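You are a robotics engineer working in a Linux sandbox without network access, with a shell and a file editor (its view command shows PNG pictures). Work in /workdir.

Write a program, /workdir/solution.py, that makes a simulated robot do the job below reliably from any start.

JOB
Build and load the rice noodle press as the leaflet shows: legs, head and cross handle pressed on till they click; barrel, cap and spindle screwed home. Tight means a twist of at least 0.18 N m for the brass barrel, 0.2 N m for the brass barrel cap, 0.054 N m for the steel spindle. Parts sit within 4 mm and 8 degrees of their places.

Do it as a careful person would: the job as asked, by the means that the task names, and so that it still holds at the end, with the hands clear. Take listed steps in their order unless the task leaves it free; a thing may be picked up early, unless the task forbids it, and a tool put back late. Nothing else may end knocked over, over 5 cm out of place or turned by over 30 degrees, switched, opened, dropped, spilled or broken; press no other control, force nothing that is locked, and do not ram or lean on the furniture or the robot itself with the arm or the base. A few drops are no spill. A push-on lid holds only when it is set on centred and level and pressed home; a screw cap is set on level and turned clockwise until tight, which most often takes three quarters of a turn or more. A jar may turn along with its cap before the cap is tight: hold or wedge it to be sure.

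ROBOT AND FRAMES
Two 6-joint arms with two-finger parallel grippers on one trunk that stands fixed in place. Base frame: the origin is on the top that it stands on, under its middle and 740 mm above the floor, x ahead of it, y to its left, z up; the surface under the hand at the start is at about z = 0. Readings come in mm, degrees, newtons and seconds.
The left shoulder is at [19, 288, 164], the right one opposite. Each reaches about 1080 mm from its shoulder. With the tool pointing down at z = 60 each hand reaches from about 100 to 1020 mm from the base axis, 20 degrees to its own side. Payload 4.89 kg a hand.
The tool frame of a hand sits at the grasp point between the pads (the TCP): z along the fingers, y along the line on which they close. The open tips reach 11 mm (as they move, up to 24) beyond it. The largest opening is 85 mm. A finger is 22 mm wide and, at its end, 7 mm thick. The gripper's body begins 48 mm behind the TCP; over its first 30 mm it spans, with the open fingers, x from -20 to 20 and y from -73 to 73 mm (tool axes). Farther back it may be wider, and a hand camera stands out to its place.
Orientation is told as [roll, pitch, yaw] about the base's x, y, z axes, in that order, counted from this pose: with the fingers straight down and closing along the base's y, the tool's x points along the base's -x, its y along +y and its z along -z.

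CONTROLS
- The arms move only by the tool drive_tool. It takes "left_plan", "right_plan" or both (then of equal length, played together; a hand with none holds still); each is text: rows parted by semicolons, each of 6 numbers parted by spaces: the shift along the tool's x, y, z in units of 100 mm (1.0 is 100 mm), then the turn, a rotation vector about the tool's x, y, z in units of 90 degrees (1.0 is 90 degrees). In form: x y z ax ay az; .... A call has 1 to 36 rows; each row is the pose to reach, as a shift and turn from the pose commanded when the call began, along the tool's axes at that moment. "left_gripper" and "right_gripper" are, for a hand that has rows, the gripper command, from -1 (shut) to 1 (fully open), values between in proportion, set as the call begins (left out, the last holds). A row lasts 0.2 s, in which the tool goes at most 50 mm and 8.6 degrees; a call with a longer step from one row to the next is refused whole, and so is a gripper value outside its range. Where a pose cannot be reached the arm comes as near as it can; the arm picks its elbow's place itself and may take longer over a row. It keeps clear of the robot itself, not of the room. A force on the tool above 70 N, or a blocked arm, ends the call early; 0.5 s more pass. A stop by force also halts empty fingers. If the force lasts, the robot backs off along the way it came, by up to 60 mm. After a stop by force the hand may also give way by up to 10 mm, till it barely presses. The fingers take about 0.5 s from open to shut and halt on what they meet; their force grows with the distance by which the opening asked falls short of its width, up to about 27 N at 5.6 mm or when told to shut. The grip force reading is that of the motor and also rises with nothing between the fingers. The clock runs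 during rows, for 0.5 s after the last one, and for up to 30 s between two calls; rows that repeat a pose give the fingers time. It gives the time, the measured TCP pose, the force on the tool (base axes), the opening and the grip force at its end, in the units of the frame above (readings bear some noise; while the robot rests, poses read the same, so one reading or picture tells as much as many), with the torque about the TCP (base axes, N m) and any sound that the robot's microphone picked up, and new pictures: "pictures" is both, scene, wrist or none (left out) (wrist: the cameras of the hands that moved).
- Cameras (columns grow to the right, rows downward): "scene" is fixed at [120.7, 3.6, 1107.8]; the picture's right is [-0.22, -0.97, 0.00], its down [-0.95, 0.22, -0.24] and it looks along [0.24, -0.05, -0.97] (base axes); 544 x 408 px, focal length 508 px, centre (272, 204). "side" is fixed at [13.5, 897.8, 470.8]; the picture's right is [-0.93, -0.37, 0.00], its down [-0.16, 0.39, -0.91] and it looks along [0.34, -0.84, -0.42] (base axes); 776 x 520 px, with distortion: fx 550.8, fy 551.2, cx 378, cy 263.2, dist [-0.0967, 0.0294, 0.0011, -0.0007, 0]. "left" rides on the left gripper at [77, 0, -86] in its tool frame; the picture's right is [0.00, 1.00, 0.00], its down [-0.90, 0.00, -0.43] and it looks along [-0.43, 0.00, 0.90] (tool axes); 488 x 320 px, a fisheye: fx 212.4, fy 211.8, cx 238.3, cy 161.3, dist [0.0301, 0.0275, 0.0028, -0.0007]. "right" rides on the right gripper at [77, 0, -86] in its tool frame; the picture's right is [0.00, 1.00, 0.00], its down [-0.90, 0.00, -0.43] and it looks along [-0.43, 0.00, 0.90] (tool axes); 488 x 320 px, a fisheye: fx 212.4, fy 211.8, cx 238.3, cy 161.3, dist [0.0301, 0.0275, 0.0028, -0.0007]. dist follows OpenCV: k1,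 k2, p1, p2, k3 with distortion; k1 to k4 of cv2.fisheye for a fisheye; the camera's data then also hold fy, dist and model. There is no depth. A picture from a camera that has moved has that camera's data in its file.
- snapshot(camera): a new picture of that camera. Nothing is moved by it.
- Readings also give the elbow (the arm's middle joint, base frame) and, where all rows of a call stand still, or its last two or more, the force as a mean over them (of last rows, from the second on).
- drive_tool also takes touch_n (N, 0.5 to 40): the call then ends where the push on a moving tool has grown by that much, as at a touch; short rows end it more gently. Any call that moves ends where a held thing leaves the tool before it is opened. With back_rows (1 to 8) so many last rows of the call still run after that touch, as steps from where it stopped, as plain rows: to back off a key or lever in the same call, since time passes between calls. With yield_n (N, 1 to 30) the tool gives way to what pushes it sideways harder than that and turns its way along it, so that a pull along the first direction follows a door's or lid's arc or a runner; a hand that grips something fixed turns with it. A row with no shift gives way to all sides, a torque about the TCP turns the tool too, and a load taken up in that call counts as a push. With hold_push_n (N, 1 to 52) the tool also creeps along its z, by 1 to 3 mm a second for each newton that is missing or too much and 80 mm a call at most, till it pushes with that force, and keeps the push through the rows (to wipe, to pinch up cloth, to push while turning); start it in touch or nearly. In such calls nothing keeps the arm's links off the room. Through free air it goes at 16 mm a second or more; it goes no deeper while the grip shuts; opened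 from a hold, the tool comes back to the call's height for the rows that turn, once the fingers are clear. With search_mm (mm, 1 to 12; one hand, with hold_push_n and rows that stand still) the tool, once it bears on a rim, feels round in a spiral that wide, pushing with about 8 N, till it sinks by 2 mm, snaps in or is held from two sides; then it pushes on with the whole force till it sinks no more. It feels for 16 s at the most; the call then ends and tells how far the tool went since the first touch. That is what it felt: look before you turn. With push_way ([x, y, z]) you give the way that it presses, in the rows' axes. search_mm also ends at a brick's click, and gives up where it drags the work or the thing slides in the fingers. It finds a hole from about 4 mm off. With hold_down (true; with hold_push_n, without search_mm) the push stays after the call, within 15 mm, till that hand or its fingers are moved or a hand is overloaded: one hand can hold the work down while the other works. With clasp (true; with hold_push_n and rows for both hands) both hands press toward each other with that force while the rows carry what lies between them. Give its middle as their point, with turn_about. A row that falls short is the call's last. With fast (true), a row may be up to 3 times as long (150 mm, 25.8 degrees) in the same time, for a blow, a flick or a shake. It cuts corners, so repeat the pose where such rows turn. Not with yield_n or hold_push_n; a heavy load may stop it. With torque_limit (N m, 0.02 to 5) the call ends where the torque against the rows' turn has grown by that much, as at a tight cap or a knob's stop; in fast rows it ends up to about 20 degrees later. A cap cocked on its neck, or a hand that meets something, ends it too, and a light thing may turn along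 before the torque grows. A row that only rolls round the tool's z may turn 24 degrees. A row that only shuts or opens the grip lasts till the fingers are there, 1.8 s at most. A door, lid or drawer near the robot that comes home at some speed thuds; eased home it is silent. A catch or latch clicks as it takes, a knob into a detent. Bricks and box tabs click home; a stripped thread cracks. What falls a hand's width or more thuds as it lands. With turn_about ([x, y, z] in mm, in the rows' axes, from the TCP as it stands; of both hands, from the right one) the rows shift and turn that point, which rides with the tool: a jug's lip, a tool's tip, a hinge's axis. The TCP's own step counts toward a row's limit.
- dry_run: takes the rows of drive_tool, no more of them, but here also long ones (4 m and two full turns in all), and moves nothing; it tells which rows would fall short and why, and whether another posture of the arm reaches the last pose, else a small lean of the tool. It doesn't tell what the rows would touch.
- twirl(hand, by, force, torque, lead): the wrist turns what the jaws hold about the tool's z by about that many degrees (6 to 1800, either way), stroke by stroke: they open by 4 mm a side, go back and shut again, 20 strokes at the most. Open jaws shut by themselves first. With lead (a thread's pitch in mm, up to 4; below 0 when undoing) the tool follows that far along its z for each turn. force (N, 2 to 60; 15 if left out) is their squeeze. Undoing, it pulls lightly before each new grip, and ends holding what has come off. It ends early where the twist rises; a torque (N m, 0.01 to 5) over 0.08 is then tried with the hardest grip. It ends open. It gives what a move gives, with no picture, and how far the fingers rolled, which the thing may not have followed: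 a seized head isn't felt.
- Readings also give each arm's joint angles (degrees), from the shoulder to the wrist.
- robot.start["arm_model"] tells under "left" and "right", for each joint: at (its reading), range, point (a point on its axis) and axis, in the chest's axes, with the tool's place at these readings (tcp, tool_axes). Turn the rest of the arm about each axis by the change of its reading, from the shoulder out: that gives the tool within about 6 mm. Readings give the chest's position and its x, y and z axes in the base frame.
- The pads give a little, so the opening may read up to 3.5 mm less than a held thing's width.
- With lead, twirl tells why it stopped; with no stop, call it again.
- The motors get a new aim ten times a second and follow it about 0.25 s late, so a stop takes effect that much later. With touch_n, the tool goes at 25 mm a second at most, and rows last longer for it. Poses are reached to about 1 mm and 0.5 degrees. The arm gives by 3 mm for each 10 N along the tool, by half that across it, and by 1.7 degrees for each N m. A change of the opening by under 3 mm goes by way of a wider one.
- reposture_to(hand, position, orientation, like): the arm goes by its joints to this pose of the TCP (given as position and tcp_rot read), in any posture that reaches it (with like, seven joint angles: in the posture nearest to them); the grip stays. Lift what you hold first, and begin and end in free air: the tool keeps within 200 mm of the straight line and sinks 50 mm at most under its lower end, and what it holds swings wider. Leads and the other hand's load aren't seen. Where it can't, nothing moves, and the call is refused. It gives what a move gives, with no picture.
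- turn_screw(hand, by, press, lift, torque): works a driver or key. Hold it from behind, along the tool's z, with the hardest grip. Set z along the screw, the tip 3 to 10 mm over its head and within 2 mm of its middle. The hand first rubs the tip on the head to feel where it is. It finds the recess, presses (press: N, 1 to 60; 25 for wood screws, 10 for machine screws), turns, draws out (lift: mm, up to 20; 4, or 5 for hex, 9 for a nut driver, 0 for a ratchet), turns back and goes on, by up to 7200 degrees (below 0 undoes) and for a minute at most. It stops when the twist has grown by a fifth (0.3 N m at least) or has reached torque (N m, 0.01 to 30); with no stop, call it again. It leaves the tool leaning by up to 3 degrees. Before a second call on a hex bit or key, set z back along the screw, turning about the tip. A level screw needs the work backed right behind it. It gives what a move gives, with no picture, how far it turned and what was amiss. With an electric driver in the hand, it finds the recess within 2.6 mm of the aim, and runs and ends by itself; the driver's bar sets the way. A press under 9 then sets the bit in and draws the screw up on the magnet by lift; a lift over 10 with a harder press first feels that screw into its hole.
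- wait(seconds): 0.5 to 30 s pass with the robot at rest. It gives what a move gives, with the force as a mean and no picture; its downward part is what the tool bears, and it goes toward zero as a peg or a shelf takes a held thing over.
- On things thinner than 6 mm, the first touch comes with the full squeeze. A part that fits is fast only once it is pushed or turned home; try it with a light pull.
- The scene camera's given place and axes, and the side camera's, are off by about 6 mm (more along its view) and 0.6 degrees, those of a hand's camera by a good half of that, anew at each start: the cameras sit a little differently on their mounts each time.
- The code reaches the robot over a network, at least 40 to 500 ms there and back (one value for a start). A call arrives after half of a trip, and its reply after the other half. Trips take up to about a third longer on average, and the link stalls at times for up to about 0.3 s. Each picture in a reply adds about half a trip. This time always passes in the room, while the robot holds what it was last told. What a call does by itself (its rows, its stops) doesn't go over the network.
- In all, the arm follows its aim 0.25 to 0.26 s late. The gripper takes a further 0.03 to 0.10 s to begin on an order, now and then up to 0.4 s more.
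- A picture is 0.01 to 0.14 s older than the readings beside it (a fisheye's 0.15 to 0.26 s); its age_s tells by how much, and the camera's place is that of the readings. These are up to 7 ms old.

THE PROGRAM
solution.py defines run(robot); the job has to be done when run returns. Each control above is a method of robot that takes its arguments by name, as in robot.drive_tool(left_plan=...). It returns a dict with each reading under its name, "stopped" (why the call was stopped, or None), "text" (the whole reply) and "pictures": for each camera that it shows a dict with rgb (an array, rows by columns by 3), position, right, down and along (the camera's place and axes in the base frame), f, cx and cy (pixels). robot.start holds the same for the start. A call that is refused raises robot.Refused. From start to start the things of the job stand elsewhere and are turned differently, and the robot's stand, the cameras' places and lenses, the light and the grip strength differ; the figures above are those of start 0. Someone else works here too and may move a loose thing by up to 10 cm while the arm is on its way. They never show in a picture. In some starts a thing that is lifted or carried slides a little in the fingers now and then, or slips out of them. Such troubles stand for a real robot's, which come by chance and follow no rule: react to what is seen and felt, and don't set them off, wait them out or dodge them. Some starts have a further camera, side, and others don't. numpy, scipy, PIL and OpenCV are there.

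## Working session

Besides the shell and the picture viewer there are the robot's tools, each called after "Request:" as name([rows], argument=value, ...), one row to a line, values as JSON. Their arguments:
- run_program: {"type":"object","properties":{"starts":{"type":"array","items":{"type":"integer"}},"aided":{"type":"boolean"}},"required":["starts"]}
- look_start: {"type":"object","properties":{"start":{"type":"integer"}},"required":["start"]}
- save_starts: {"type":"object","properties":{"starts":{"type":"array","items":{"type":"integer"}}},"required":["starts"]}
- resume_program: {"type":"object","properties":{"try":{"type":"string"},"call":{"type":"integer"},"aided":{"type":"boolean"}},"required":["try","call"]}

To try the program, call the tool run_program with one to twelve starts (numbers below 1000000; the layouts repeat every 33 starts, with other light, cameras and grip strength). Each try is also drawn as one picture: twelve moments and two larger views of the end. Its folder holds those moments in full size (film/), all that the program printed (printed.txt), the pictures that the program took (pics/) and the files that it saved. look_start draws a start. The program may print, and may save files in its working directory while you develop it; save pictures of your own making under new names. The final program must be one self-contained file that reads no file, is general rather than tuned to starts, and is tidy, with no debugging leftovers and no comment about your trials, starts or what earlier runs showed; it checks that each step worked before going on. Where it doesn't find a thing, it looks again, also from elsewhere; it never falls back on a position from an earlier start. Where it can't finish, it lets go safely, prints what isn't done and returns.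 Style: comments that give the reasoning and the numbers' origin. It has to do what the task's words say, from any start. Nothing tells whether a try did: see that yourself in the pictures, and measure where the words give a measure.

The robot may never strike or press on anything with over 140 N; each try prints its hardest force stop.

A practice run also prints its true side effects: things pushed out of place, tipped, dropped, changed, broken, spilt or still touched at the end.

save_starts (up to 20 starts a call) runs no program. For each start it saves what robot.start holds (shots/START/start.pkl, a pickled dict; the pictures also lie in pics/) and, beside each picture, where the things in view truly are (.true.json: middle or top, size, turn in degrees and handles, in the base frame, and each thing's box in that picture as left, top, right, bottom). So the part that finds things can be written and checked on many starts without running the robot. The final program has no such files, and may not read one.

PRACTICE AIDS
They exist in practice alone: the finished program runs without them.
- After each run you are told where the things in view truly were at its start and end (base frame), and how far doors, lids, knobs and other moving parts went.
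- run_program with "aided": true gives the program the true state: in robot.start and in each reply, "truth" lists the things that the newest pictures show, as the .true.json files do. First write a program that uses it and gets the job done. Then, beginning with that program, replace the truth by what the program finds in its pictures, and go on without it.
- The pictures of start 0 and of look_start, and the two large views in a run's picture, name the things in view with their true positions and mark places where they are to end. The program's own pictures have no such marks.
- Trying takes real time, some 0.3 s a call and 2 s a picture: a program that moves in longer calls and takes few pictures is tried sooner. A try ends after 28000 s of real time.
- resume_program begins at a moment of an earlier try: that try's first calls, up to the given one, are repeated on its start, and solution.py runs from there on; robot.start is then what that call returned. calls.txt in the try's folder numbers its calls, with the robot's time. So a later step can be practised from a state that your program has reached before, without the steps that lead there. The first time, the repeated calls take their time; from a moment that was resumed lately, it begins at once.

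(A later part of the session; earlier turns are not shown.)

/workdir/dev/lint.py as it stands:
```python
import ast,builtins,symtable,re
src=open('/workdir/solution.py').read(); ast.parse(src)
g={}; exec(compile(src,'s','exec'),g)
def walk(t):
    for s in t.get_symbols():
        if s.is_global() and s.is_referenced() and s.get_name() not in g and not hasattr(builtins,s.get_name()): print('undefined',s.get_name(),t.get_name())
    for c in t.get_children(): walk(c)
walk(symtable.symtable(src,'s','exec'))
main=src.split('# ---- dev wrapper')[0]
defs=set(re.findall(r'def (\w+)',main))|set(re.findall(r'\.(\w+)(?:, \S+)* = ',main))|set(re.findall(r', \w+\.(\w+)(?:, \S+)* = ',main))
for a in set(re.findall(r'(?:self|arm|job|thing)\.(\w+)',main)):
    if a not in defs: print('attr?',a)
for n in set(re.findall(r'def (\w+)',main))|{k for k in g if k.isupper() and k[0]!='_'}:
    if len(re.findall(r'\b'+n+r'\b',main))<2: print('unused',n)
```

```bash
cd /workdir; dev/build.sh dev/main_dev.py; python3 dev/lint.py 2>&1 | tail -20; grep -n "def rib_offsets" -A28 src/s3_vision.py
```

```text
2228 solution.py
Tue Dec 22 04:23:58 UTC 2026
undefined angle top
undefined spoke top
undefined y top
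undefined socket top
undefined way top
undefined holder top
undefined name top
undefined post top
attr? solids
attr? back
attr? share
attr? border
attr? goes
attr? bevel
attr? normals
attr? count
427:def rib_offsets(barrel, views):
428-    """For each view that is square on the barrel's side: by how many mm its ribs lie nearer to the
429-    thread at its top than to that at its foot. That is 0.2 to 0.8, and all that tells the ends."""
430-    z = np.arange(4, 64, 0.1)
431-
432-    def edge_near(place, edges):
433-        near = np.abs(z - place) < 2
434-        return np.average(z[near], weights=edges[near] - edges[near].min() + 1e-9)
435-
436-    for view in views:
437-        x, y, level = apply(inverse(barrel.pose), view.eye)
438-        arc = 25 * heading(np.degrees(np.arctan2(y, x)) + np.arange(-55, 56))
439-        points = apply(barrel.pose, arc[:, None] + z[:, None] * Z)
440-        if abs(level - 34) < 40 and view.sees(points).all():
441-            light = np.log(view.sample(view.rgb, points)[0][..., :2].mean(-1))
442-            edges = np.sqrt(np.abs(ndimage.gaussian_filter1d(light, 3, 1, 1))).mean(0)
443-            ribs = (edge_near(24.4, edges) + edge_near(43.6, edges)) / 2
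444-            yield 2 * ribs - edge_near(ribs - 23.8, edges) - edge_near(ribs + 23.8, edges)
445-
446-
447-def table_edges(views):
448-    """The y of the table's right edge, where its colour ends along most of its depth, and of its
449-    left edge, which the boards often hide, a little under 1.2 m from there."""
450-    votes = Votes(views, (130, -860, 0), (450, -400, 1), 5)
451-    green = np.percentile(votes.of("table")[0], 75, axis=0) > 0.3
452-    right = votes.points[0, 0, :, 1][ndimage.binary_opening(green, np.ones(4))].min(initial=-520.0)
453-    return right, right + 1170
```

Request:
run_program(starts=[74,46,84,90,66,67,68,69,47,63,86,82], aided=true)

```text
start 74: the program ran to its end; ended at 1150 s after 571 calls; force stops 0; side effects: none; picture: runs/035_start74/film.png
truly, at the start (base frame, mm): noodle press base middle [304.0, 22.0, 11.0], turned -90.0 degrees; noodle dish middle [205.0, 186.0, 21.0], turned -174.0 degrees; pierced brass disc middle [212.0, -169.0, 23.0], turned -86.0 degrees; rice dough roll middle [500.0, -304.0, 17.0], turned -108.0 degrees; wooden piston middle [155.0, -295.0, 13.0], turned 17.0 degrees; steel leg middle [407.0, 339.0, 50.0], turned -90.0 degrees; steel leg middle [407.0, 269.0, 50.0], turned -90.0 degrees; steel leg middle [407.0, 199.0, 50.0], turned -90.0 degrees; three-armed press head middle [293.0, 368.0, 24.0], turned -63.0 degrees; brass barrel middle [221.0, -447.0, 25.0], turned -2.0 degrees; brass barrel cap middle [394.0, -169.0, 23.0], turned 17.0 degrees; steel spindle middle [444.0, -233.0, 32.0], turned 176.0 degrees; cross handle middle [307.0, -307.0, 27.0], turned -86.0 degrees; noodle press leaflet middle [612.0, 60.0, 133.0], turned -87.0 degrees; press barrel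 board middle [308.0, -252.0, 17.0], turned -86.0 degrees
truly, at the end (base frame, mm): noodle press base middle [304.0, 22.0, 11.0], turned -90.0 degrees; noodle dish middle [304.0, 21.0, 19.0], turned -174.0 degrees; pierced brass disc middle [304.0, 23.0, 83.0], turned -80.0 degrees; rice dough roll middle [304.0, 21.0, 103.0], turned -103.0 degrees; wooden piston middle [303.0, 22.0, 133.0], turned 16.0 degrees; steel leg middle [376.0, 22.0, 47.0], turned -118.0 degrees; steel leg middle [268.0, -40.0, 47.0], turned -119.0 degrees; steel leg middle [268.0, 85.0, 47.0], turned -105.0 degrees; three-armed press head middle [322.0, 22.0, 85.0], turned -91.0 degrees; brass barrel middle [304.0, 22.0, 120.0], turned -14.0 degrees; brass barrel cap middle [304.0, 22.0, 156.0], turned 12.0 degrees; steel spindle middle [304.0, 22.0, 179.0], turned -154.0 degrees; cross handle middle [304.0, 22.0, 209.0], turned -89.0 degrees

start 46: the program ran to its end; ended at 1473 s after 532 calls; force stops 0; side effects: none; picture: runs/035_start46/film.png
truly, at the start (base frame, mm): noodle press base middle [263.0, 94.0, 11.0], turned -89.0 degrees; noodle dish middle [155.0, 272.0, 21.0], turned 27.0 degrees; pierced brass disc middle [188.0, -100.0, 23.0], turned -90.0 degrees; rice dough roll middle [392.0, -296.0, 29.0], turned 162.0 degrees; wooden piston middle [163.0, -191.0, 25.0], turned -5.0 degrees; steel leg middle [361.0, 413.0, 50.0], turned -89.0 degrees; steel leg middle [362.0, 343.0, 50.0], turned -89.0 degrees; steel leg middle [364.0, 273.0, 50.0], turned -89.0 degrees; three-armed press head middle [214.0, 503.0, 24.0], turned -64.0 degrees; brass barrel middle [458.0, -128.0, 25.0], turned 90.0 degrees; brass barrel cap middle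 [103.0, 82.0, 11.0], turned 91.0 degrees; steel spindle middle [119.0, -137.0, 32.0], turned 105.0 degrees; cross handle middle [273.0, -245.0, 27.0], turned -90.0 degrees; noodle press leaflet middle [594.0, 137.0, 133.0], turned -92.0 degrees; press barrel board middle [278.0, -190.0, 17.0], turned -90.0 degrees
truly, at the end (base frame, mm): noodle press base middle [263.0, 94.0, 11.0], turned -89.0 degrees; noodle dish middle [262.0, 94.0, 19.0], turned 3.0 degrees; pierced brass disc middle [263.0, 94.0, 83.0], turned -91.0 degrees; rice dough roll middle [392.0, -296.0, 29.0], turned 162.0 degrees; wooden piston middle [163.0, -191.0, 25.0], turned -5.0 degrees; steel leg middle [335.0, 95.0, 47.0], turned -134.0 degrees; steel leg middle [228.0, 31.0, 47.0], turned -135.0 degrees; steel leg middle [226.0, 156.0, 47.0], turned -103.0 degrees; three-armed press head middle [281.0, 95.0, 85.0], turned -89.0 degrees; brass barrel middle [493.0, 178.0, 26.0], turned -140.0 degrees; brass barrel cap middle [103.0, 82.0, 11.0], turned 91.0 degrees; steel spindle middle [119.0, -137.0, 32.0], turned 105.0 degrees; cross handle middle [273.0, -245.0, 27.0], turned -90.0 degrees
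Not done: the barrel can't be got at where it is. Not yet in the press: barrel, dough, piston, cap, spindle, handle.

start 84: the program ran to its end; ended at 1146 s after 517 calls; force stops 0; side effects: none; picture: runs/035_start84/film.png
truly, at the start (base frame, mm): noodle press base middle [333.0, 42.0, 11.0], turned -88.0 degrees; noodle dish middle [238.0, 245.0, 21.0], turned 13.0 degrees; pierced brass disc middle [238.0, -150.0, 23.0], turned -90.0 degrees; rice dough roll middle [154.0, 1.0, 17.0], turned 112.0 degrees; wooden piston middle [212.0, -239.0, 25.0], turned 85.0 degrees; steel leg middle [446.0, 373.0, 50.0], turned -89.0 degrees; steel leg middle [447.0, 303.0, 50.0], turned -89.0 degrees; steel leg middle [448.0, 233.0, 50.0], turned -89.0 degrees; three-armed press head middle [272.0, 419.0, 24.0], turned 82.0 degrees; brass barrel middle [401.0, -442.0, 25.0], turned -3.0 degrees; brass barrel cap middle [448.0, -182.0, 23.0], turned -131.0 degrees; steel spindle middle [161.0, -190.0, 32.0], turned -17.0 degrees; cross handle middle [323.0, -295.0, 27.0], turned -90.0 degrees; noodle press leaflet middle [650.0, 24.0, 133.0], turned -92.0 degrees; press barrel board middle [328.0, -240.0, 17.0], turned -90.0 degrees; press frame board middle [357.0, 322.0, 12.0], turned -89.0 degrees
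truly, at the end (base frame, mm): noodle press base middle [332.0, 43.0, 11.0], turned -89.0 degrees; noodle dish middle [331.0, 42.0, 19.0], turned -15.0 degrees; pierced brass disc middle [332.0, 42.0, 83.0], turned -90.0 degrees; rice dough roll middle [333.0, 42.0, 103.0], turned 98.0 degrees; wooden piston middle [332.0, 42.0, 133.0], turned 88.0 degrees; steel leg middle [404.0, 44.0, 47.0], turned -117.0 degrees; steel leg middle [298.0, -21.0, 47.0], turned -125.0 degrees; steel leg middle [295.0, 104.0, 47.0], turned -102.0 degrees; three-armed press head middle [323.0, 58.0, 85.0], turned 31.0 degrees; brass barrel middle [332.0, 43.0, 120.0], turned 2.0 degrees; brass barrel cap middle [332.0, 43.0, 156.0], turned -132.0 degrees; steel spindle middle [332.0, 43.0, 179.0], turned -31.0 degrees; cross handle middle [332.0, 43.0, 209.0], turned -88.0 degrees

start 90: the program ran to its end; ended at 1148 s after 566 calls; force stops 0; side effects: none; picture: runs/035_start90/film.png
truly, at the start (base frame, mm): noodle press base middle [339.0, 20.0, 11.0], turned -84.0 degrees; noodle dish middle [219.0, 230.0, 21.0], turned 18.0 degrees; pierced brass disc middle [238.0, -150.0, 23.0], turned -90.0 degrees; rice dough roll middle [250.0, -354.0, 29.0], turned -163.0 degrees; wooden piston middle [165.0, -288.0, 13.0], turned -48.0 degrees; steel leg middle [420.0, 379.0, 50.0], turned -91.0 degrees; steel leg middle [419.0, 309.0, 50.0], turned -91.0 degrees; steel leg middle [418.0, 239.0, 50.0], turned -91.0 degrees; three-armed press head middle [212.0, 410.0, 26.0], turned -63.0 degrees; brass barrel middle [401.0, -431.0, 25.0], turned -2.0 degrees; brass barrel cap middle [453.0, -153.0, 23.0], turned -143.0 degrees; steel spindle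 middle [161.0, -218.0, 32.0], turned -154.0 degrees; cross handle middle [323.0, -295.0, 27.0], turned -90.0 degrees; noodle press leaflet middle [636.0, -90.0, 133.0], turned -92.0 degrees; press barrel board middle [328.0, -240.0, 17.0], turned -90.0 degrees
truly, at the end (base frame, mm): noodle press base middle [338.0, 20.0, 11.0], turned -85.0 degrees; noodle dish middle [338.0, 21.0, 19.0], turned 10.0 degrees; pierced brass disc middle [337.0, 20.0, 83.0], turned -85.0 degrees; rice dough roll middle [339.0, 19.0, 103.0], turned -163.0 degrees; wooden piston middle [338.0, 21.0, 133.0], turned -33.0 degrees; steel leg middle [308.0, -45.0, 47.0], turned -149.0 degrees; steel leg middle [297.0, 79.0, 47.0], turned -110.0 degrees; steel leg middle [410.0, 27.0, 47.0], turned -97.0 degrees; three-armed press head middle [356.0, 22.0, 85.0], turned -85.0 degrees; brass barrel middle [338.0, 20.0, 120.0], turned 34.0 degrees; brass barrel cap middle [338.0, 20.0, 156.0], turned -147.0 degrees; steel spindle middle [338.0, 20.0, 179.0], turned -164.0 degrees; cross handle middle [338.0, 20.0, 209.0], turned -84.0 degrees
truly, parts that move: brown carton right wall turns from 90 (shut) to 0 (open) degrees: 2 at the start, 2 to 2 on the way, 2 at the end

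start 66: the program ran to its end; ended at 974 s after 509 calls; force stops 0; side effects: none; picture: runs/035_start66/film.png
truly, at the start (base frame, mm): noodle press base middle [320.0, 9.0, 11.0], turned -93.0 degrees; noodle dish middle [230.0, 187.0, 21.0], turned -143.0 degrees; pierced brass disc middle [238.0, -150.0, 23.0], turned -90.0 degrees; rice dough roll middle [428.0, -364.0, 29.0], turned -73.0 degrees; wooden piston middle [168.0, -163.0, 13.0], turned 172.0 degrees; steel leg middle [413.0, 332.0, 50.0], turned -89.0 degrees; steel leg middle [414.0, 262.0, 50.0], turned -89.0 degrees; steel leg middle [414.0, 192.0, 50.0], turned -89.0 degrees; three-armed press head middle [270.0, 386.0, 24.0], turned -118.0 degrees; brass barrel middle [422.0, -219.0, 46.0], turned 165.0 degrees; brass barrel cap middle [246.0, -234.0, 23.0], turned -135.0 degrees; steel spindle middle [393.0, -126.0, 44.0], turned 117.0 degrees; cross handle middle [323.0, -295.0, 27.0], turned -90.0 degrees; noodle press leaflet middle [601.0, 88.0, 133.0], turned -92.0 degrees; press barrel board middle [328.0, -240.0, 17.0], turned -90.0 degrees; press frame board middle [323.0, 281.0, 12.0], turned -89.0 degrees
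truly, at the end (base frame, mm): noodle press base middle [319.0, 9.0, 11.0], turned -93.0 degrees; noodle dish middle [318.0, 8.0, 19.0], turned -143.0 degrees; pierced brass disc middle [320.0, 9.0, 83.0], turned -80.0 degrees; rice dough roll middle [316.0, 9.0, 103.0], turned -71.0 degrees; wooden piston middle [318.0, 8.0, 133.0], turned 173.0 degrees; steel leg middle [391.0, 5.0, 47.0], turned -126.0 degrees; steel leg middle [280.0, -52.0, 47.0], turned -125.0 degrees; steel leg middle [287.0, 73.0, 47.0], turned -110.0 degrees; three-armed press head middle [337.0, 8.0, 85.0], turned -93.0 degrees; brass barrel middle [319.0, 9.0, 120.0], turned 172.0 degrees; brass barrel cap middle [319.0, 9.0, 156.0], turned 165.0 degrees; steel spindle middle [319.0, 9.0, 179.0], turned 128.0 degrees; cross handle middle [319.0, 9.0, 209.0], turned -92.0 degrees

start 67: the program ran to its end; ended at 975 s after 486 calls; force stops 0; side effects: none; picture: runs/035_start67/film.png
truly, at the start (base frame, mm): noodle press base middle [312.0, -130.0, 11.0], turned -81.0 degrees; noodle dish middle [333.0, 71.0, 21.0], turned -54.0 degrees; pierced brass disc middle [238.0, -300.0, 23.0], turned -90.0 degrees; rice dough roll middle [179.0, -369.0, 17.0], turned -176.0 degrees; wooden piston middle [189.0, -481.0, 21.0], turned 35.0 degrees; steel leg middle [427.0, 215.0, 50.0], turned -91.0 degrees; steel leg middle [426.0, 145.0, 50.0], turned -91.0 degrees; steel leg middle [425.0, 75.0, 50.0], turned -91.0 degrees; three-armed press head middle [170.0, 89.0, 17.0], turned -173.0 degrees; brass barrel middle [392.0, -502.0, 46.0], turned 102.0 degrees; brass barrel cap middle [412.0, -337.0, 23.0], turned -115.0 degrees; steel spindle middle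 [464.0, -506.0, 32.0], turned -32.0 degrees; cross handle middle [323.0, -445.0, 27.0], turned -90.0 degrees; noodle press leaflet middle [614.0, -111.0, 133.0], turned -92.0 degrees; press frame board middle [336.0, 166.0, 12.0], turned -91.0 degrees; press barrel board middle [328.0, -390.0, 17.0], turned -90.0 degrees
truly, at the end (base frame, mm): noodle press base middle [312.0, -129.0, 11.0], turned -81.0 degrees; noodle dish middle [311.0, -128.0, 19.0], turned -60.0 degrees; pierced brass disc middle [311.0, -129.0, 83.0], turned -102.0 degrees; rice dough roll middle [309.0, -128.0, 103.0], turned -165.0 degrees; wooden piston middle [312.0, -128.0, 133.0], turned 46.0 degrees; steel leg middle [286.0, -197.0, 47.0], turned -123.0 degrees; steel leg middle [266.0, -73.0, 47.0], turned -102.0 degrees; steel leg middle [383.0, -118.0, 47.0], turned -93.0 degrees; three-armed press head middle [305.0, -146.0, 85.0], turned 158.0 degrees; brass barrel middle [312.0, -129.0, 120.0], turned 138.0 degrees; brass barrel cap middle [312.0, -129.0, 156.0], turned -94.0 degrees; steel spindle middle [312.0, -129.0, 179.0], turned 21.0 degrees; cross handle middle [312.0, -129.0, 209.0], turned -22.0 degrees

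start 68: the program ran to its end; ended at 1041 s after 519 calls; force stops 0; side effects: none; picture: runs/035_start68/film.png
truly, at the start (base frame, mm): noodle press base middle [301.0, 38.0, 11.0], turned -92.0 degrees; noodle dish middle [207.0, 272.0, 20.0], turned 136.0 degrees; pierced brass disc middle [241.0, -160.0, 23.0], turned -88.0 degrees; rice dough roll middle [174.0, -353.0, 17.0], turned 84.0 degrees; wooden piston middle [416.0, -333.0, 25.0], turned 21.0 degrees; steel leg middle [426.0, 368.0, 50.0], turned -88.0 degrees; steel leg middle [429.0, 298.0, 50.0], turned -88.0 degrees; steel leg middle [432.0, 228.0, 50.0], turned -88.0 degrees; three-armed press head middle [257.0, 454.0, 24.0], turned -33.0 degrees; brass barrel middle [148.0, -178.0, 34.0], turned -122.0 degrees; brass barrel cap middle [259.0, -243.0, 23.0], turned -150.0 degrees; steel spindle middle [468.0, -67.0, 32.0], turned 51.0 degrees; cross handle middle [332.0, -301.0, 27.0], turned -88.0 degrees; noodle press leaflet middle [637.0, 38.0, 133.0], turned -84.0 degrees; press barrel board middle [335.0, -246.0, 17.0], turned -88.0 degrees
truly, at the end (base frame, mm): noodle press base middle [301.0, 38.0, 11.0], turned -92.0 degrees; noodle dish middle [302.0, 39.0, 19.0], turned 179.0 degrees; pierced brass disc middle [301.0, 37.0, 83.0], turned -81.0 degrees; rice dough roll middle [302.0, 37.0, 103.0], turned -72.0 degrees; wooden piston middle [303.0, 38.0, 133.0], turned 35.0 degrees; steel leg middle [263.0, -23.0, 47.0], turned -132.0 degrees; steel leg middle [267.0, 102.0, 47.0], turned -111.0 degrees; steel leg middle [373.0, 36.0, 47.0], turned -93.0 degrees; three-armed press head middle [319.0, 37.0, 85.0], turned -92.0 degrees; brass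 barrel middle [301.0, 38.0, 120.0], turned -145.0 degrees; brass barrel cap middle [301.0, 38.0, 156.0], turned -126.0 degrees; steel spindle middle [301.0, 38.0, 179.0], turned 63.0 degrees; cross handle middle [301.0, 38.0, 209.0], turned -91.0 degrees

start 69: the program ran to its end; ended at 1073 s after 559 calls; force stops 0; side effects: none; picture: runs/035_start69/film.png
truly, at the start (base frame, mm): noodle press base middle [245.0, 78.0, 11.0], turned -83.0 degrees; noodle dish middle [179.0, 287.0, 21.0], turned -118.0 degrees; pierced brass disc middle [189.0, -96.0, 23.0], turned -95.0 degrees; rice dough roll middle [331.0, -321.0, 29.0], turned 55.0 degrees; wooden piston middle [159.0, -324.0, 21.0], turned 3.0 degrees; steel leg middle [361.0, 413.0, 50.0], turned -95.0 degrees; steel leg middle [354.0, 344.0, 50.0], turned -95.0 degrees; steel leg middle [347.0, 274.0, 50.0], turned -95.0 degrees; three-armed press head middle [230.0, 455.0, 24.0], turned 33.0 degrees; brass barrel middle [373.0, -171.0, 46.0], turned 88.0 degrees; brass barrel cap middle [166.0, -218.0, 23.0], turned -126.0 degrees; steel spindle middle [418.0, -23.0, 32.0], turned -5.0 degrees; cross handle middle [261.0, -248.0, 27.0], turned -95.0 degrees; noodle press leaflet middle [569.0, 51.0, 133.0], turned -89.0 degrees; press barrel board middle [270.0, -193.0, 17.0], turned -95.0 degrees; press frame board middle [266.0, 372.0, 12.0], turned -95.0 degrees
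truly, at the end (base frame, mm): noodle press base middle [245.0, 79.0, 11.0], turned -84.0 degrees; noodle dish middle [246.0, 80.0, 19.0], turned -98.0 degrees; pierced brass disc middle [246.0, 79.0, 83.0], turned -99.0 degrees; rice dough roll middle [247.0, 78.0, 103.0], turned 98.0 degrees; wooden piston middle [246.0, 79.0, 133.0], turned 13.0 degrees; steel leg middle [216.0, 13.0, 47.0], turned -153.0 degrees; steel leg middle [202.0, 137.0, 47.0], turned -145.0 degrees; steel leg middle [316.0, 87.0, 47.0], turned -109.0 degrees; three-armed press head middle [234.0, 93.0, 85.0], turned 36.0 degrees; brass barrel middle [245.0, 79.0, 120.0], turned 84.0 degrees; brass barrel cap middle [245.0, 79.0, 156.0], turned -119.0 degrees; steel spindle middle [245.0, 79.0, 179.0], turned 0.0 degrees; cross handle middle [245.0, 79.0, 209.0], turned -143.0 degrees

start 47: the program ran to its end; ended at 1585 s after 710 calls; force stops 0; side effects: none; picture: runs/035_start47/film.png
truly, at the start (base frame, mm): noodle press base middle [282.0, 21.0, 11.0], turned -90.0 degrees; noodle dish middle [313.0, 212.0, 21.0], turned 106.0 degrees; pierced brass disc middle [238.0, -150.0, 23.0], turned -90.0 degrees; rice dough roll middle [165.0, -141.0, 17.0], turned -93.0 degrees; wooden piston middle [211.0, -384.0, 20.0], turned 34.0 degrees; steel leg middle [418.0, 360.0, 50.0], turned -90.0 degrees; steel leg middle [418.0, 290.0, 50.0], turned -90.0 degrees; steel leg middle [418.0, 220.0, 50.0], turned -90.0 degrees; three-armed press head middle [281.0, 379.0, 24.0], turned 37.0 degrees; brass barrel middle [220.0, -277.0, 46.0], turned 99.0 degrees; brass barrel cap middle [439.0, -378.0, 19.0], turned -18.0 degrees; steel spindle middle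 [384.0, -243.0, 44.0], turned -169.0 degrees; cross handle middle [323.0, -295.0, 27.0], turned -90.0 degrees; noodle press leaflet middle [622.0, -40.0, 133.0], turned -86.0 degrees; press barrel board middle [328.0, -240.0, 17.0], turned -90.0 degrees; press frame board middle [328.0, 310.0, 12.0], turned -90.0 degrees
truly, at the end (base frame, mm): noodle press base middle [281.0, 20.0, 11.0], turned -91.0 degrees; noodle dish middle [280.0, 20.0, 19.0], turned 92.0 degrees; pierced brass disc middle [282.0, 19.0, 83.0], turned -92.0 degrees; rice dough roll middle [281.0, 23.0, 103.0], turned -98.0 degrees; wooden piston middle [280.0, 20.0, 133.0], turned 33.0 degrees; steel leg middle [353.0, 19.0, 47.0], turned -120.0 degrees; steel leg middle [244.0, -41.0, 47.0], turned -137.0 degrees; steel leg middle [247.0, 84.0, 47.0], turned -107.0 degrees; three-armed press head middle [273.0, 36.0, 85.0], turned 28.0 degrees; brass barrel middle [281.0, 20.0, 120.0], turned 76.0 degrees; brass barrel cap middle [281.0, 20.0, 156.0], turned 97.0 degrees; steel spindle middle [281.0, 20.0, 179.0], turned -140.0 degrees; cross handle middle [281.0, 20.0, 209.0], turned -89.0 degrees

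start 63: the program ran to its end; ended at 1943 s after 777 calls; force stops 0; side effects: none; picture: runs/035_start63/film.png
truly, at the start (base frame, mm): noodle press base middle [288.0, 35.0, 11.0], turned -90.0 degrees; noodle dish middle [325.0, 210.0, 21.0], turned -132.0 degrees; pierced brass disc middle [239.0, -152.0, 23.0], turned -89.0 degrees; rice dough roll middle [442.0, -203.0, 29.0], turned 159.0 degrees; wooden piston middle [479.0, -321.0, 19.0], turned 84.0 degrees; steel leg middle [427.0, 349.0, 50.0], turned -94.0 degrees; steel leg middle [423.0, 279.0, 50.0], turned -94.0 degrees; steel leg middle [418.0, 209.0, 50.0], turned -94.0 degrees; three-armed press head middle [294.0, 442.0, 24.0], turned 137.0 degrees; brass barrel middle [220.0, -400.0, 39.0], turned 4.0 degrees; brass barrel cap middle [152.0, -272.0, 11.0], turned 92.0 degrees; steel spindle middle [474.0, -139.0, 32.0], turned 104.0 degrees; cross handle middle [327.0, -296.0, 27.0], turned -89.0 degrees; noodle press leaflet middle [625.0, 62.0, 133.0], turned -95.0 degrees; press barrel board middle [331.0, -240.0, 17.0], turned -89.0 degrees; press frame board middle [334.0, 305.0, 12.0], turned -94.0 degrees
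truly, at the end (base frame, mm): noodle press base middle [288.0, 35.0, 11.0], turned -90.0 degrees; noodle dish middle [288.0, 34.0, 19.0], turned -142.0 degrees; pierced brass disc middle [288.0, 34.0, 83.0], turned -91.0 degrees; rice dough roll middle [286.0, 34.0, 103.0], turned -172.0 degrees; wooden piston middle [287.0, 35.0, 133.0], turned 117.0 degrees; steel leg middle [252.0, -27.0, 47.0], turned -131.0 degrees; steel leg middle [252.0, 98.0, 47.0], turned -119.0 degrees; steel leg middle [360.0, 35.0, 47.0], turned -108.0 degrees; three-armed press head middle [279.0, 20.0, 85.0], turned 149.0 degrees; brass barrel middle [288.0, 35.0, 120.0], turned -13.0 degrees; brass barrel cap middle [288.0, 35.0, 156.0], turned 91.0 degrees; steel spindle middle [288.0, 35.0, 179.0], turned 119.0 degrees; cross handle middle [288.0, 35.0, 209.0], turned -90.0 degrees

start 86: the program ran to its end; ended at 1063 s after 528 calls; force stops 0; side effects: none; picture: runs/035_start86/film.png
truly, at the start (base frame, mm): noodle press base middle [306.0, 35.0, 11.0], turned -85.0 degrees; noodle dish middle [531.0, 395.0, 9.0], turned 169.0 degrees; pierced brass disc middle [256.0, -147.0, 23.0], turned -92.0 degrees; rice dough roll middle [498.0, -257.0, 17.0], turned 24.0 degrees; wooden piston middle [212.0, -361.0, 25.0], turned 118.0 degrees; steel leg middle [436.0, 373.0, 50.0], turned -99.0 degrees; steel leg middle [425.0, 304.0, 50.0], turned -99.0 degrees; steel leg middle [415.0, 235.0, 50.0], turned -99.0 degrees; three-armed press head middle [254.0, 381.0, 24.0], turned -71.0 degrees; brass barrel middle [411.0, -249.0, 46.0], turned 141.0 degrees; brass barrel cap middle [146.0, -126.0, 11.0], turned 113.0 degrees; steel spindle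 middle [499.0, -371.0, 10.0], turned -133.0 degrees; cross handle middle [335.0, -295.0, 27.0], turned -92.0 degrees; noodle press leaflet middle [620.0, 61.0, 133.0], turned -88.0 degrees; press barrel board middle [342.0, -240.0, 17.0], turned -92.0 degrees
truly, at the end (base frame, mm): noodle press base middle [305.0, 35.0, 11.0], turned -85.0 degrees; noodle dish middle [305.0, 35.0, 19.0], turned 144.0 degrees; pierced brass disc middle [304.0, 34.0, 83.0], turned -90.0 degrees; rice dough roll middle [302.0, 35.0, 103.0], turned 13.0 degrees; wooden piston middle [304.0, 35.0, 133.0], turned 116.0 degrees; steel leg middle [275.0, -30.0, 47.0], turned -143.0 degrees; steel leg middle [264.0, 94.0, 47.0], turned -115.0 degrees; steel leg middle [377.0, 41.0, 47.0], turned -119.0 degrees; three-armed press head middle [323.0, 36.0, 85.0], turned -86.0 degrees; brass barrel middle [305.0, 35.0, 120.0], turned 141.0 degrees; brass barrel cap middle [305.0, 35.0, 156.0], turned 120.0 degrees; steel spindle middle [305.0, 35.0, 179.0], turned -76.0 degrees; cross handle middle [305.0, 35.0, 209.0], turned -84.0 degrees

start 82: the program ran to its end; ended at 944 s after 499 calls; force stops 0; side effects: none; picture: runs/035_start82/film.png
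truly, at the start (base frame, mm): noodle press base middle [336.0, -22.0, 11.0], turned -102.0 degrees; noodle dish middle [318.0, 171.0, 21.0], turned -1.0 degrees; pierced brass disc middle [249.0, -211.0, 23.0], turned -89.0 degrees; rice dough roll middle [169.0, -215.0, 17.0], turned 126.0 degrees; wooden piston middle [217.0, -454.0, 13.0], turned 114.0 degrees; steel leg middle [402.0, 322.0, 50.0], turned -86.0 degrees; steel leg middle [407.0, 252.0, 50.0], turned -86.0 degrees; steel leg middle [412.0, 182.0, 50.0], turned -86.0 degrees; three-armed press head middle [218.0, 368.0, 24.0], turned 119.0 degrees; brass barrel middle [500.0, -384.0, 39.0], turned -38.0 degrees; brass barrel cap middle [397.0, -244.0, 23.0], turned -105.0 degrees; steel spindle middle [416.0, -183.0, 44.0], turned 177.0 degrees; cross handle middle [337.0, -355.0, 27.0], turned -89.0 degrees; noodle press leaflet middle [602.0, -15.0, 133.0], turned -90.0 degrees; press barrel board middle [341.0, -300.0, 17.0], turned -89.0 degrees; press frame board middle [316.0, 266.0, 12.0], turned -86.0 degrees
truly, at the end (base frame, mm): noodle press base middle [336.0, -22.0, 11.0], turned -102.0 degrees; noodle dish middle [334.0, -21.0, 19.0], turned -13.0 degrees; pierced brass disc middle [335.0, -23.0, 83.0], turned -89.0 degrees; rice dough roll middle [334.0, -23.0, 103.0], turned 119.0 degrees; wooden piston middle [335.0, -22.0, 133.0], turned 118.0 degrees; steel leg middle [406.0, -37.0, 47.0], turned -114.0 degrees; steel leg middle [288.0, -75.0, 47.0], turned -111.0 degrees; steel leg middle [313.0, 47.0, 47.0], turned -84.0 degrees; three-armed press head middle [324.0, -35.0, 85.0], turned 138.0 degrees; brass barrel middle [336.0, -22.0, 120.0], turned -23.0 degrees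; brass barrel cap middle [336.0, -22.0, 156.0], turned -119.0 degrees; steel spindle middle [336.0, -22.0, 179.0], turned 180.0 degrees; cross handle middle [336.0, -22.0, 209.0], turned -101.0 degrees
```

```bash
cd /workdir; for s in 74 46 84 90 66 67 68 69 47 63 86 82; do echo "== $s: $(grep -c . runs/035_start$s/notes.txt) $(grep -h 'DONE\|END' runs/035_start$s/notes.txt | tr '\n' ' ')"; grep -h "RIBS" runs/035_start$s/notes.txt; done; grep -n "PLAN barrel" -B2 -A70 runs/035_start46/notes.txt | cut -c1-200 | head -130
```

```text
== 74: 119 [569|1142] DONE clicked 5 [571|1150] END real 1947 cpu 175 rss 344 vm 
[188|368] RIBS [0.58, 0.5, 0.47] [-0. -1. -0.]
[223|487] RIBS [0.34, 0.23, 0.01] [-0.9 -0.5  0. ]
== 46: 111 [532|1473] END real 2642 cpu 735 rss 405 vm 
[164|344] RIBS [0.28, 0.05, 0.04] [ 1.  0. -0.]
[190|412] RIBS [0.04, 0.21, -0.23] [ 1. -0. -0.]
[218|502] RIBS [-0.58, -0.13, -0.48] [ 0.6 -0.8  0. ]
[237|569] RIBS [-0.59, -0.42, -0.37] [-0.7  0.8 -0. ]
[291|727] RIBS [0.51, 0.52, 0.54] [ 0.7 -0.8  0. ]
[357|926] RIBS [0.51, 0.41, 0.58] [ 0.7 -0.8  0. ]
[423|1125] RIBS [0.54, 0.46, 0.61] [ 0.7 -0.8  0. ]
[477|1277] RIBS [0.27, 0.54, 0.57] [ 0.7 -0.8  0. ]
[531|1438] RIBS [0.55, 0.55, 0.64] [ 0.7 -0.8  0. ]
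== 84: 102 [515|1138] DONE clicked 5 [517|1146] END real 1865 cpu 136 rss 357 vm 
[177|390] RIBS [0.53, 0.65, 0.3] [-0. -1.  0.]
== 90: 120 [564|1140] DONE clicked 5 [566|1148] END real 1954 cpu 144 rss 354 vm 
[200|417] RIBS [0.53, 0.62, 0.47] [-0. -1. -0.]
== 66: 109 [507|966] DONE clicked 5 [509|974] END real 1708 cpu 120 rss 333 vm 
== 67: 101 [485|970] DONE clicked 5 [486|975] END real 1652 cpu 135 rss 356 vm 
== 68: 101 [518|1035] DONE clicked 5 [519|1041] END real 1761 cpu 129 rss 336 vm 
== 69: 122 [558|1067] DONE clicked 5 [559|1072] END real 1874 cpu 137 rss 334 vm 
== 47: 146 [708|1577] DONE clicked 2 [710|1585] END real 2572 cpu 179 rss 355 vm 
== 63: 166 [775|1935] DONE clicked 3 [777|1943] END real 3026 cpu 223 rss 357 vm 
== 86: 112 [526|1055] DONE clicked 5 [528|1063] END real 1757 cpu 138 rss 354 vm 
== 82: 103 [498|939] DONE clicked 5 [499|944] END real 1619 cpu 128 rss 354 vm 
41-[164|344] RIBS [0.28, 0.05, 0.04] [ 1.  0. -0.]
42-[164|344] inspect barrel 1.17 tilt 91 err[ 0.7 -0.6 -0.5] tilt 91/90
43:[164|344] PLAN barrel right ((42, 8), 285, -60, 0) 89 
44-[167|363] confirm barrel 1.12 moved 0.9 err[ 0.4 -0.1 -0.2] tilt 91/90
45-[175|378] !! ['stopped in row 7 (right hand): the held thing left the tool; the commanded pose is now the measured one']
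46-[175|378] RAISE the barrel has slipped out of the fingers
47-[175|378] SLIP [('barrel', array([ 472.9, -130.7,  124.6]))]
48-[176|380] SEARCH barrel
49-[180|387] found barrel [ 447.3 -116.3   25.5] 1.16 tilt 90 err[ 0.3  0.7 -0.5] tilt 90/90
50-[190|412] RIBS [0.04, 0.21, -0.23] [ 1. -0. -0.]
51-[190|412] inspect barrel 1.10 tilt 91 err[ 0.2  1.4 -0.1] tilt 91/90
52:[190|412] PLAN barrel right ((42, 8), 285, -60, 0) 83 
53-[192|420] confirm barrel 1.41 moved 0.9 err[ 0.7  0.7 -0.6] tilt 92/90
54-[198|435] !! ['heard: thud', 'stopped in row 9 (right hand): the held thing left the tool; the commanded pose is now the measured one']
55-[198|435] RAISE the barrel has slipped out of the fingers
56-[198|435] SLIP [('barrel', array([372.8,  44. , 237.6]))]
57-[199|437] SEARCH barrel
58-[207|455] found barrel [478.9 196.4  25.3] 0.45 tilt 86 err[-14.1  18.4  -0.7] tilt 86/90
59-[218|502] RIBS [-0.58, -0.13, -0.48] [ 0.6 -0.8  0. ]
60-[218|502] inspect barrel 0.46 tilt 92 err[-14.7  18.3   0. ] tilt 92/90
61:[218|502] PLAN barrel right ((54, 10), 90, -45, 0) 84 
62-[221|521]   as_seen barrel 0.30 moved 5.9 err[-14.7  18.3   0. ] tilt 92/90
63-[221|521] confirm barrel 0.46 moved 0.0 err[-14.7  18.3   0. ] tilt 92/90
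64-[221|521] SEARCH barrel
65-[225|530] found barrel [493.  180.2  26.5] 0.65 tilt 98 err[0.  2.2 0.5] tilt 98/90
66-[237|569] RIBS [-0.59, -0.42, -0.37] [-0.7  0.8 -0. ]
67-[237|569] inspect barrel 1.08 tilt 89 err[0.7 0.4 0.5] tilt 89/90
68-[237|569] SHOVE barrel
69-[237|569] RAISE the barrel can't be got at where it is
70-[237|569] TROUBLE []
71-[237|569] SEARCH barrel
72-[281|698] found barrel [493.8 178.2  25.8] 1.13 tilt 88 err[ 0.8  0.2 -0.2] tilt 88/90
73-[291|727] RIBS [0.51, 0.52, 0.54] [ 0.7 -0.8  0. ]
74-[291|727] inspect barrel 1.35 tilt 90 err[ 0.4 -0.4 -0.7] tilt 90/90
75-[291|727] SHOVE barrel
76-[291|727] RAISE the barrel can't be got at where it is
77-[291|727] TROUBLE []
78-[291|727] SEARCH barrel
79-[299|777] found barrel [478.2 196.1  26.1] 0.40 tilt 89 err[-14.8  18.1   0.1] tilt 89/90
80-[303|789] inspect barrel 0.40 tilt 89 err[-14.8  18.1   0.1] tilt 89/90
81-[303|789] SEARCH barrel
82-[347|898] found barrel [493.9 178.2  25.2] 1.11 tilt 88 err[ 0.9  0.2 -0.8] tilt 88/90
83-[357|926] RIBS [0.51, 0.41, 0.58] [ 0.7 -0.8  0. ]
84-[357|926] inspect barrel 1.24 tilt 89 err[ 0.5 -0.4 -0.5] tilt 89/90
85-[357|926] SHOVE barrel
86-[357|926] RAISE the barrel can't be got at where it is
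87-[357|926] TROUBLE []
88-[357|926] SEARCH barrel
89-[365|977] found barrel [478.4 196.   26.1] 0.43 tilt 89 err[-14.6  18.    0.1] tilt 89/90
90-[369|991] inspect barrel 0.43 tilt 89 err[-14.6  18.    0.1] tilt 89/90
91-[369|991] SEARCH barrel
92-[413|1096] found barrel [494.1 178.   24.8] 1.03 tilt 89 err[ 1.1  0.  -1.2] tilt 89/90
93-[423|1125] RIBS [0.54, 0.46, 0.61] [ 0.7 -0.8  0. ]
94-[423|1125] inspect barrel 1.29 tilt 89 err[ 0.6 -0.4  0. ] tilt 89/90
95-[423|1125] SHOVE barrel
96-[423|1125] RAISE the barrel can't be got at where it is
97-[423|1125] TROUBLE []
98-[423|1125] SEARCH barrel
99-[467|1252] found barrel [493.9 178.2  25.3] 1.15 tilt 88 err[ 0.9  0.2 -0.7] tilt 88/90
100-[477|1277] RIBS [0.27, 0.54, 0.57] [ 0.7 -0.8  0. ]
101-[477|1277] inspect barrel 1.22 tilt 89 err[ 0.7 -0.4  0. ] tilt 89/90
102-[477|1277] SHOVE barrel
103-[477|1277] RAISE the barrel can't be got at where it is
104-[477|1277] TROUBLE []
105-[477|1277] SEARCH barrel
106-[521|1410] found barrel [493.7 178.1  25.6] 1.13 tilt 88 err[ 0.7  0.1 -0.4] tilt 88/90
107-[531|1438] RIBS [0.55, 0.55, 0.64] [ 0.7 -0.8  0. ]
108-[531|1438] inspect barrel 1.15 tilt 89 err[ 0.7 -0.3 -0.6] tilt 89/90
109-[531|1438] SHOVE barrel
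110-[531|1438] RAISE the barrel can't be got at where it is
111-[532|1473] END real 2642 cpu 735 rss 405 vm
```

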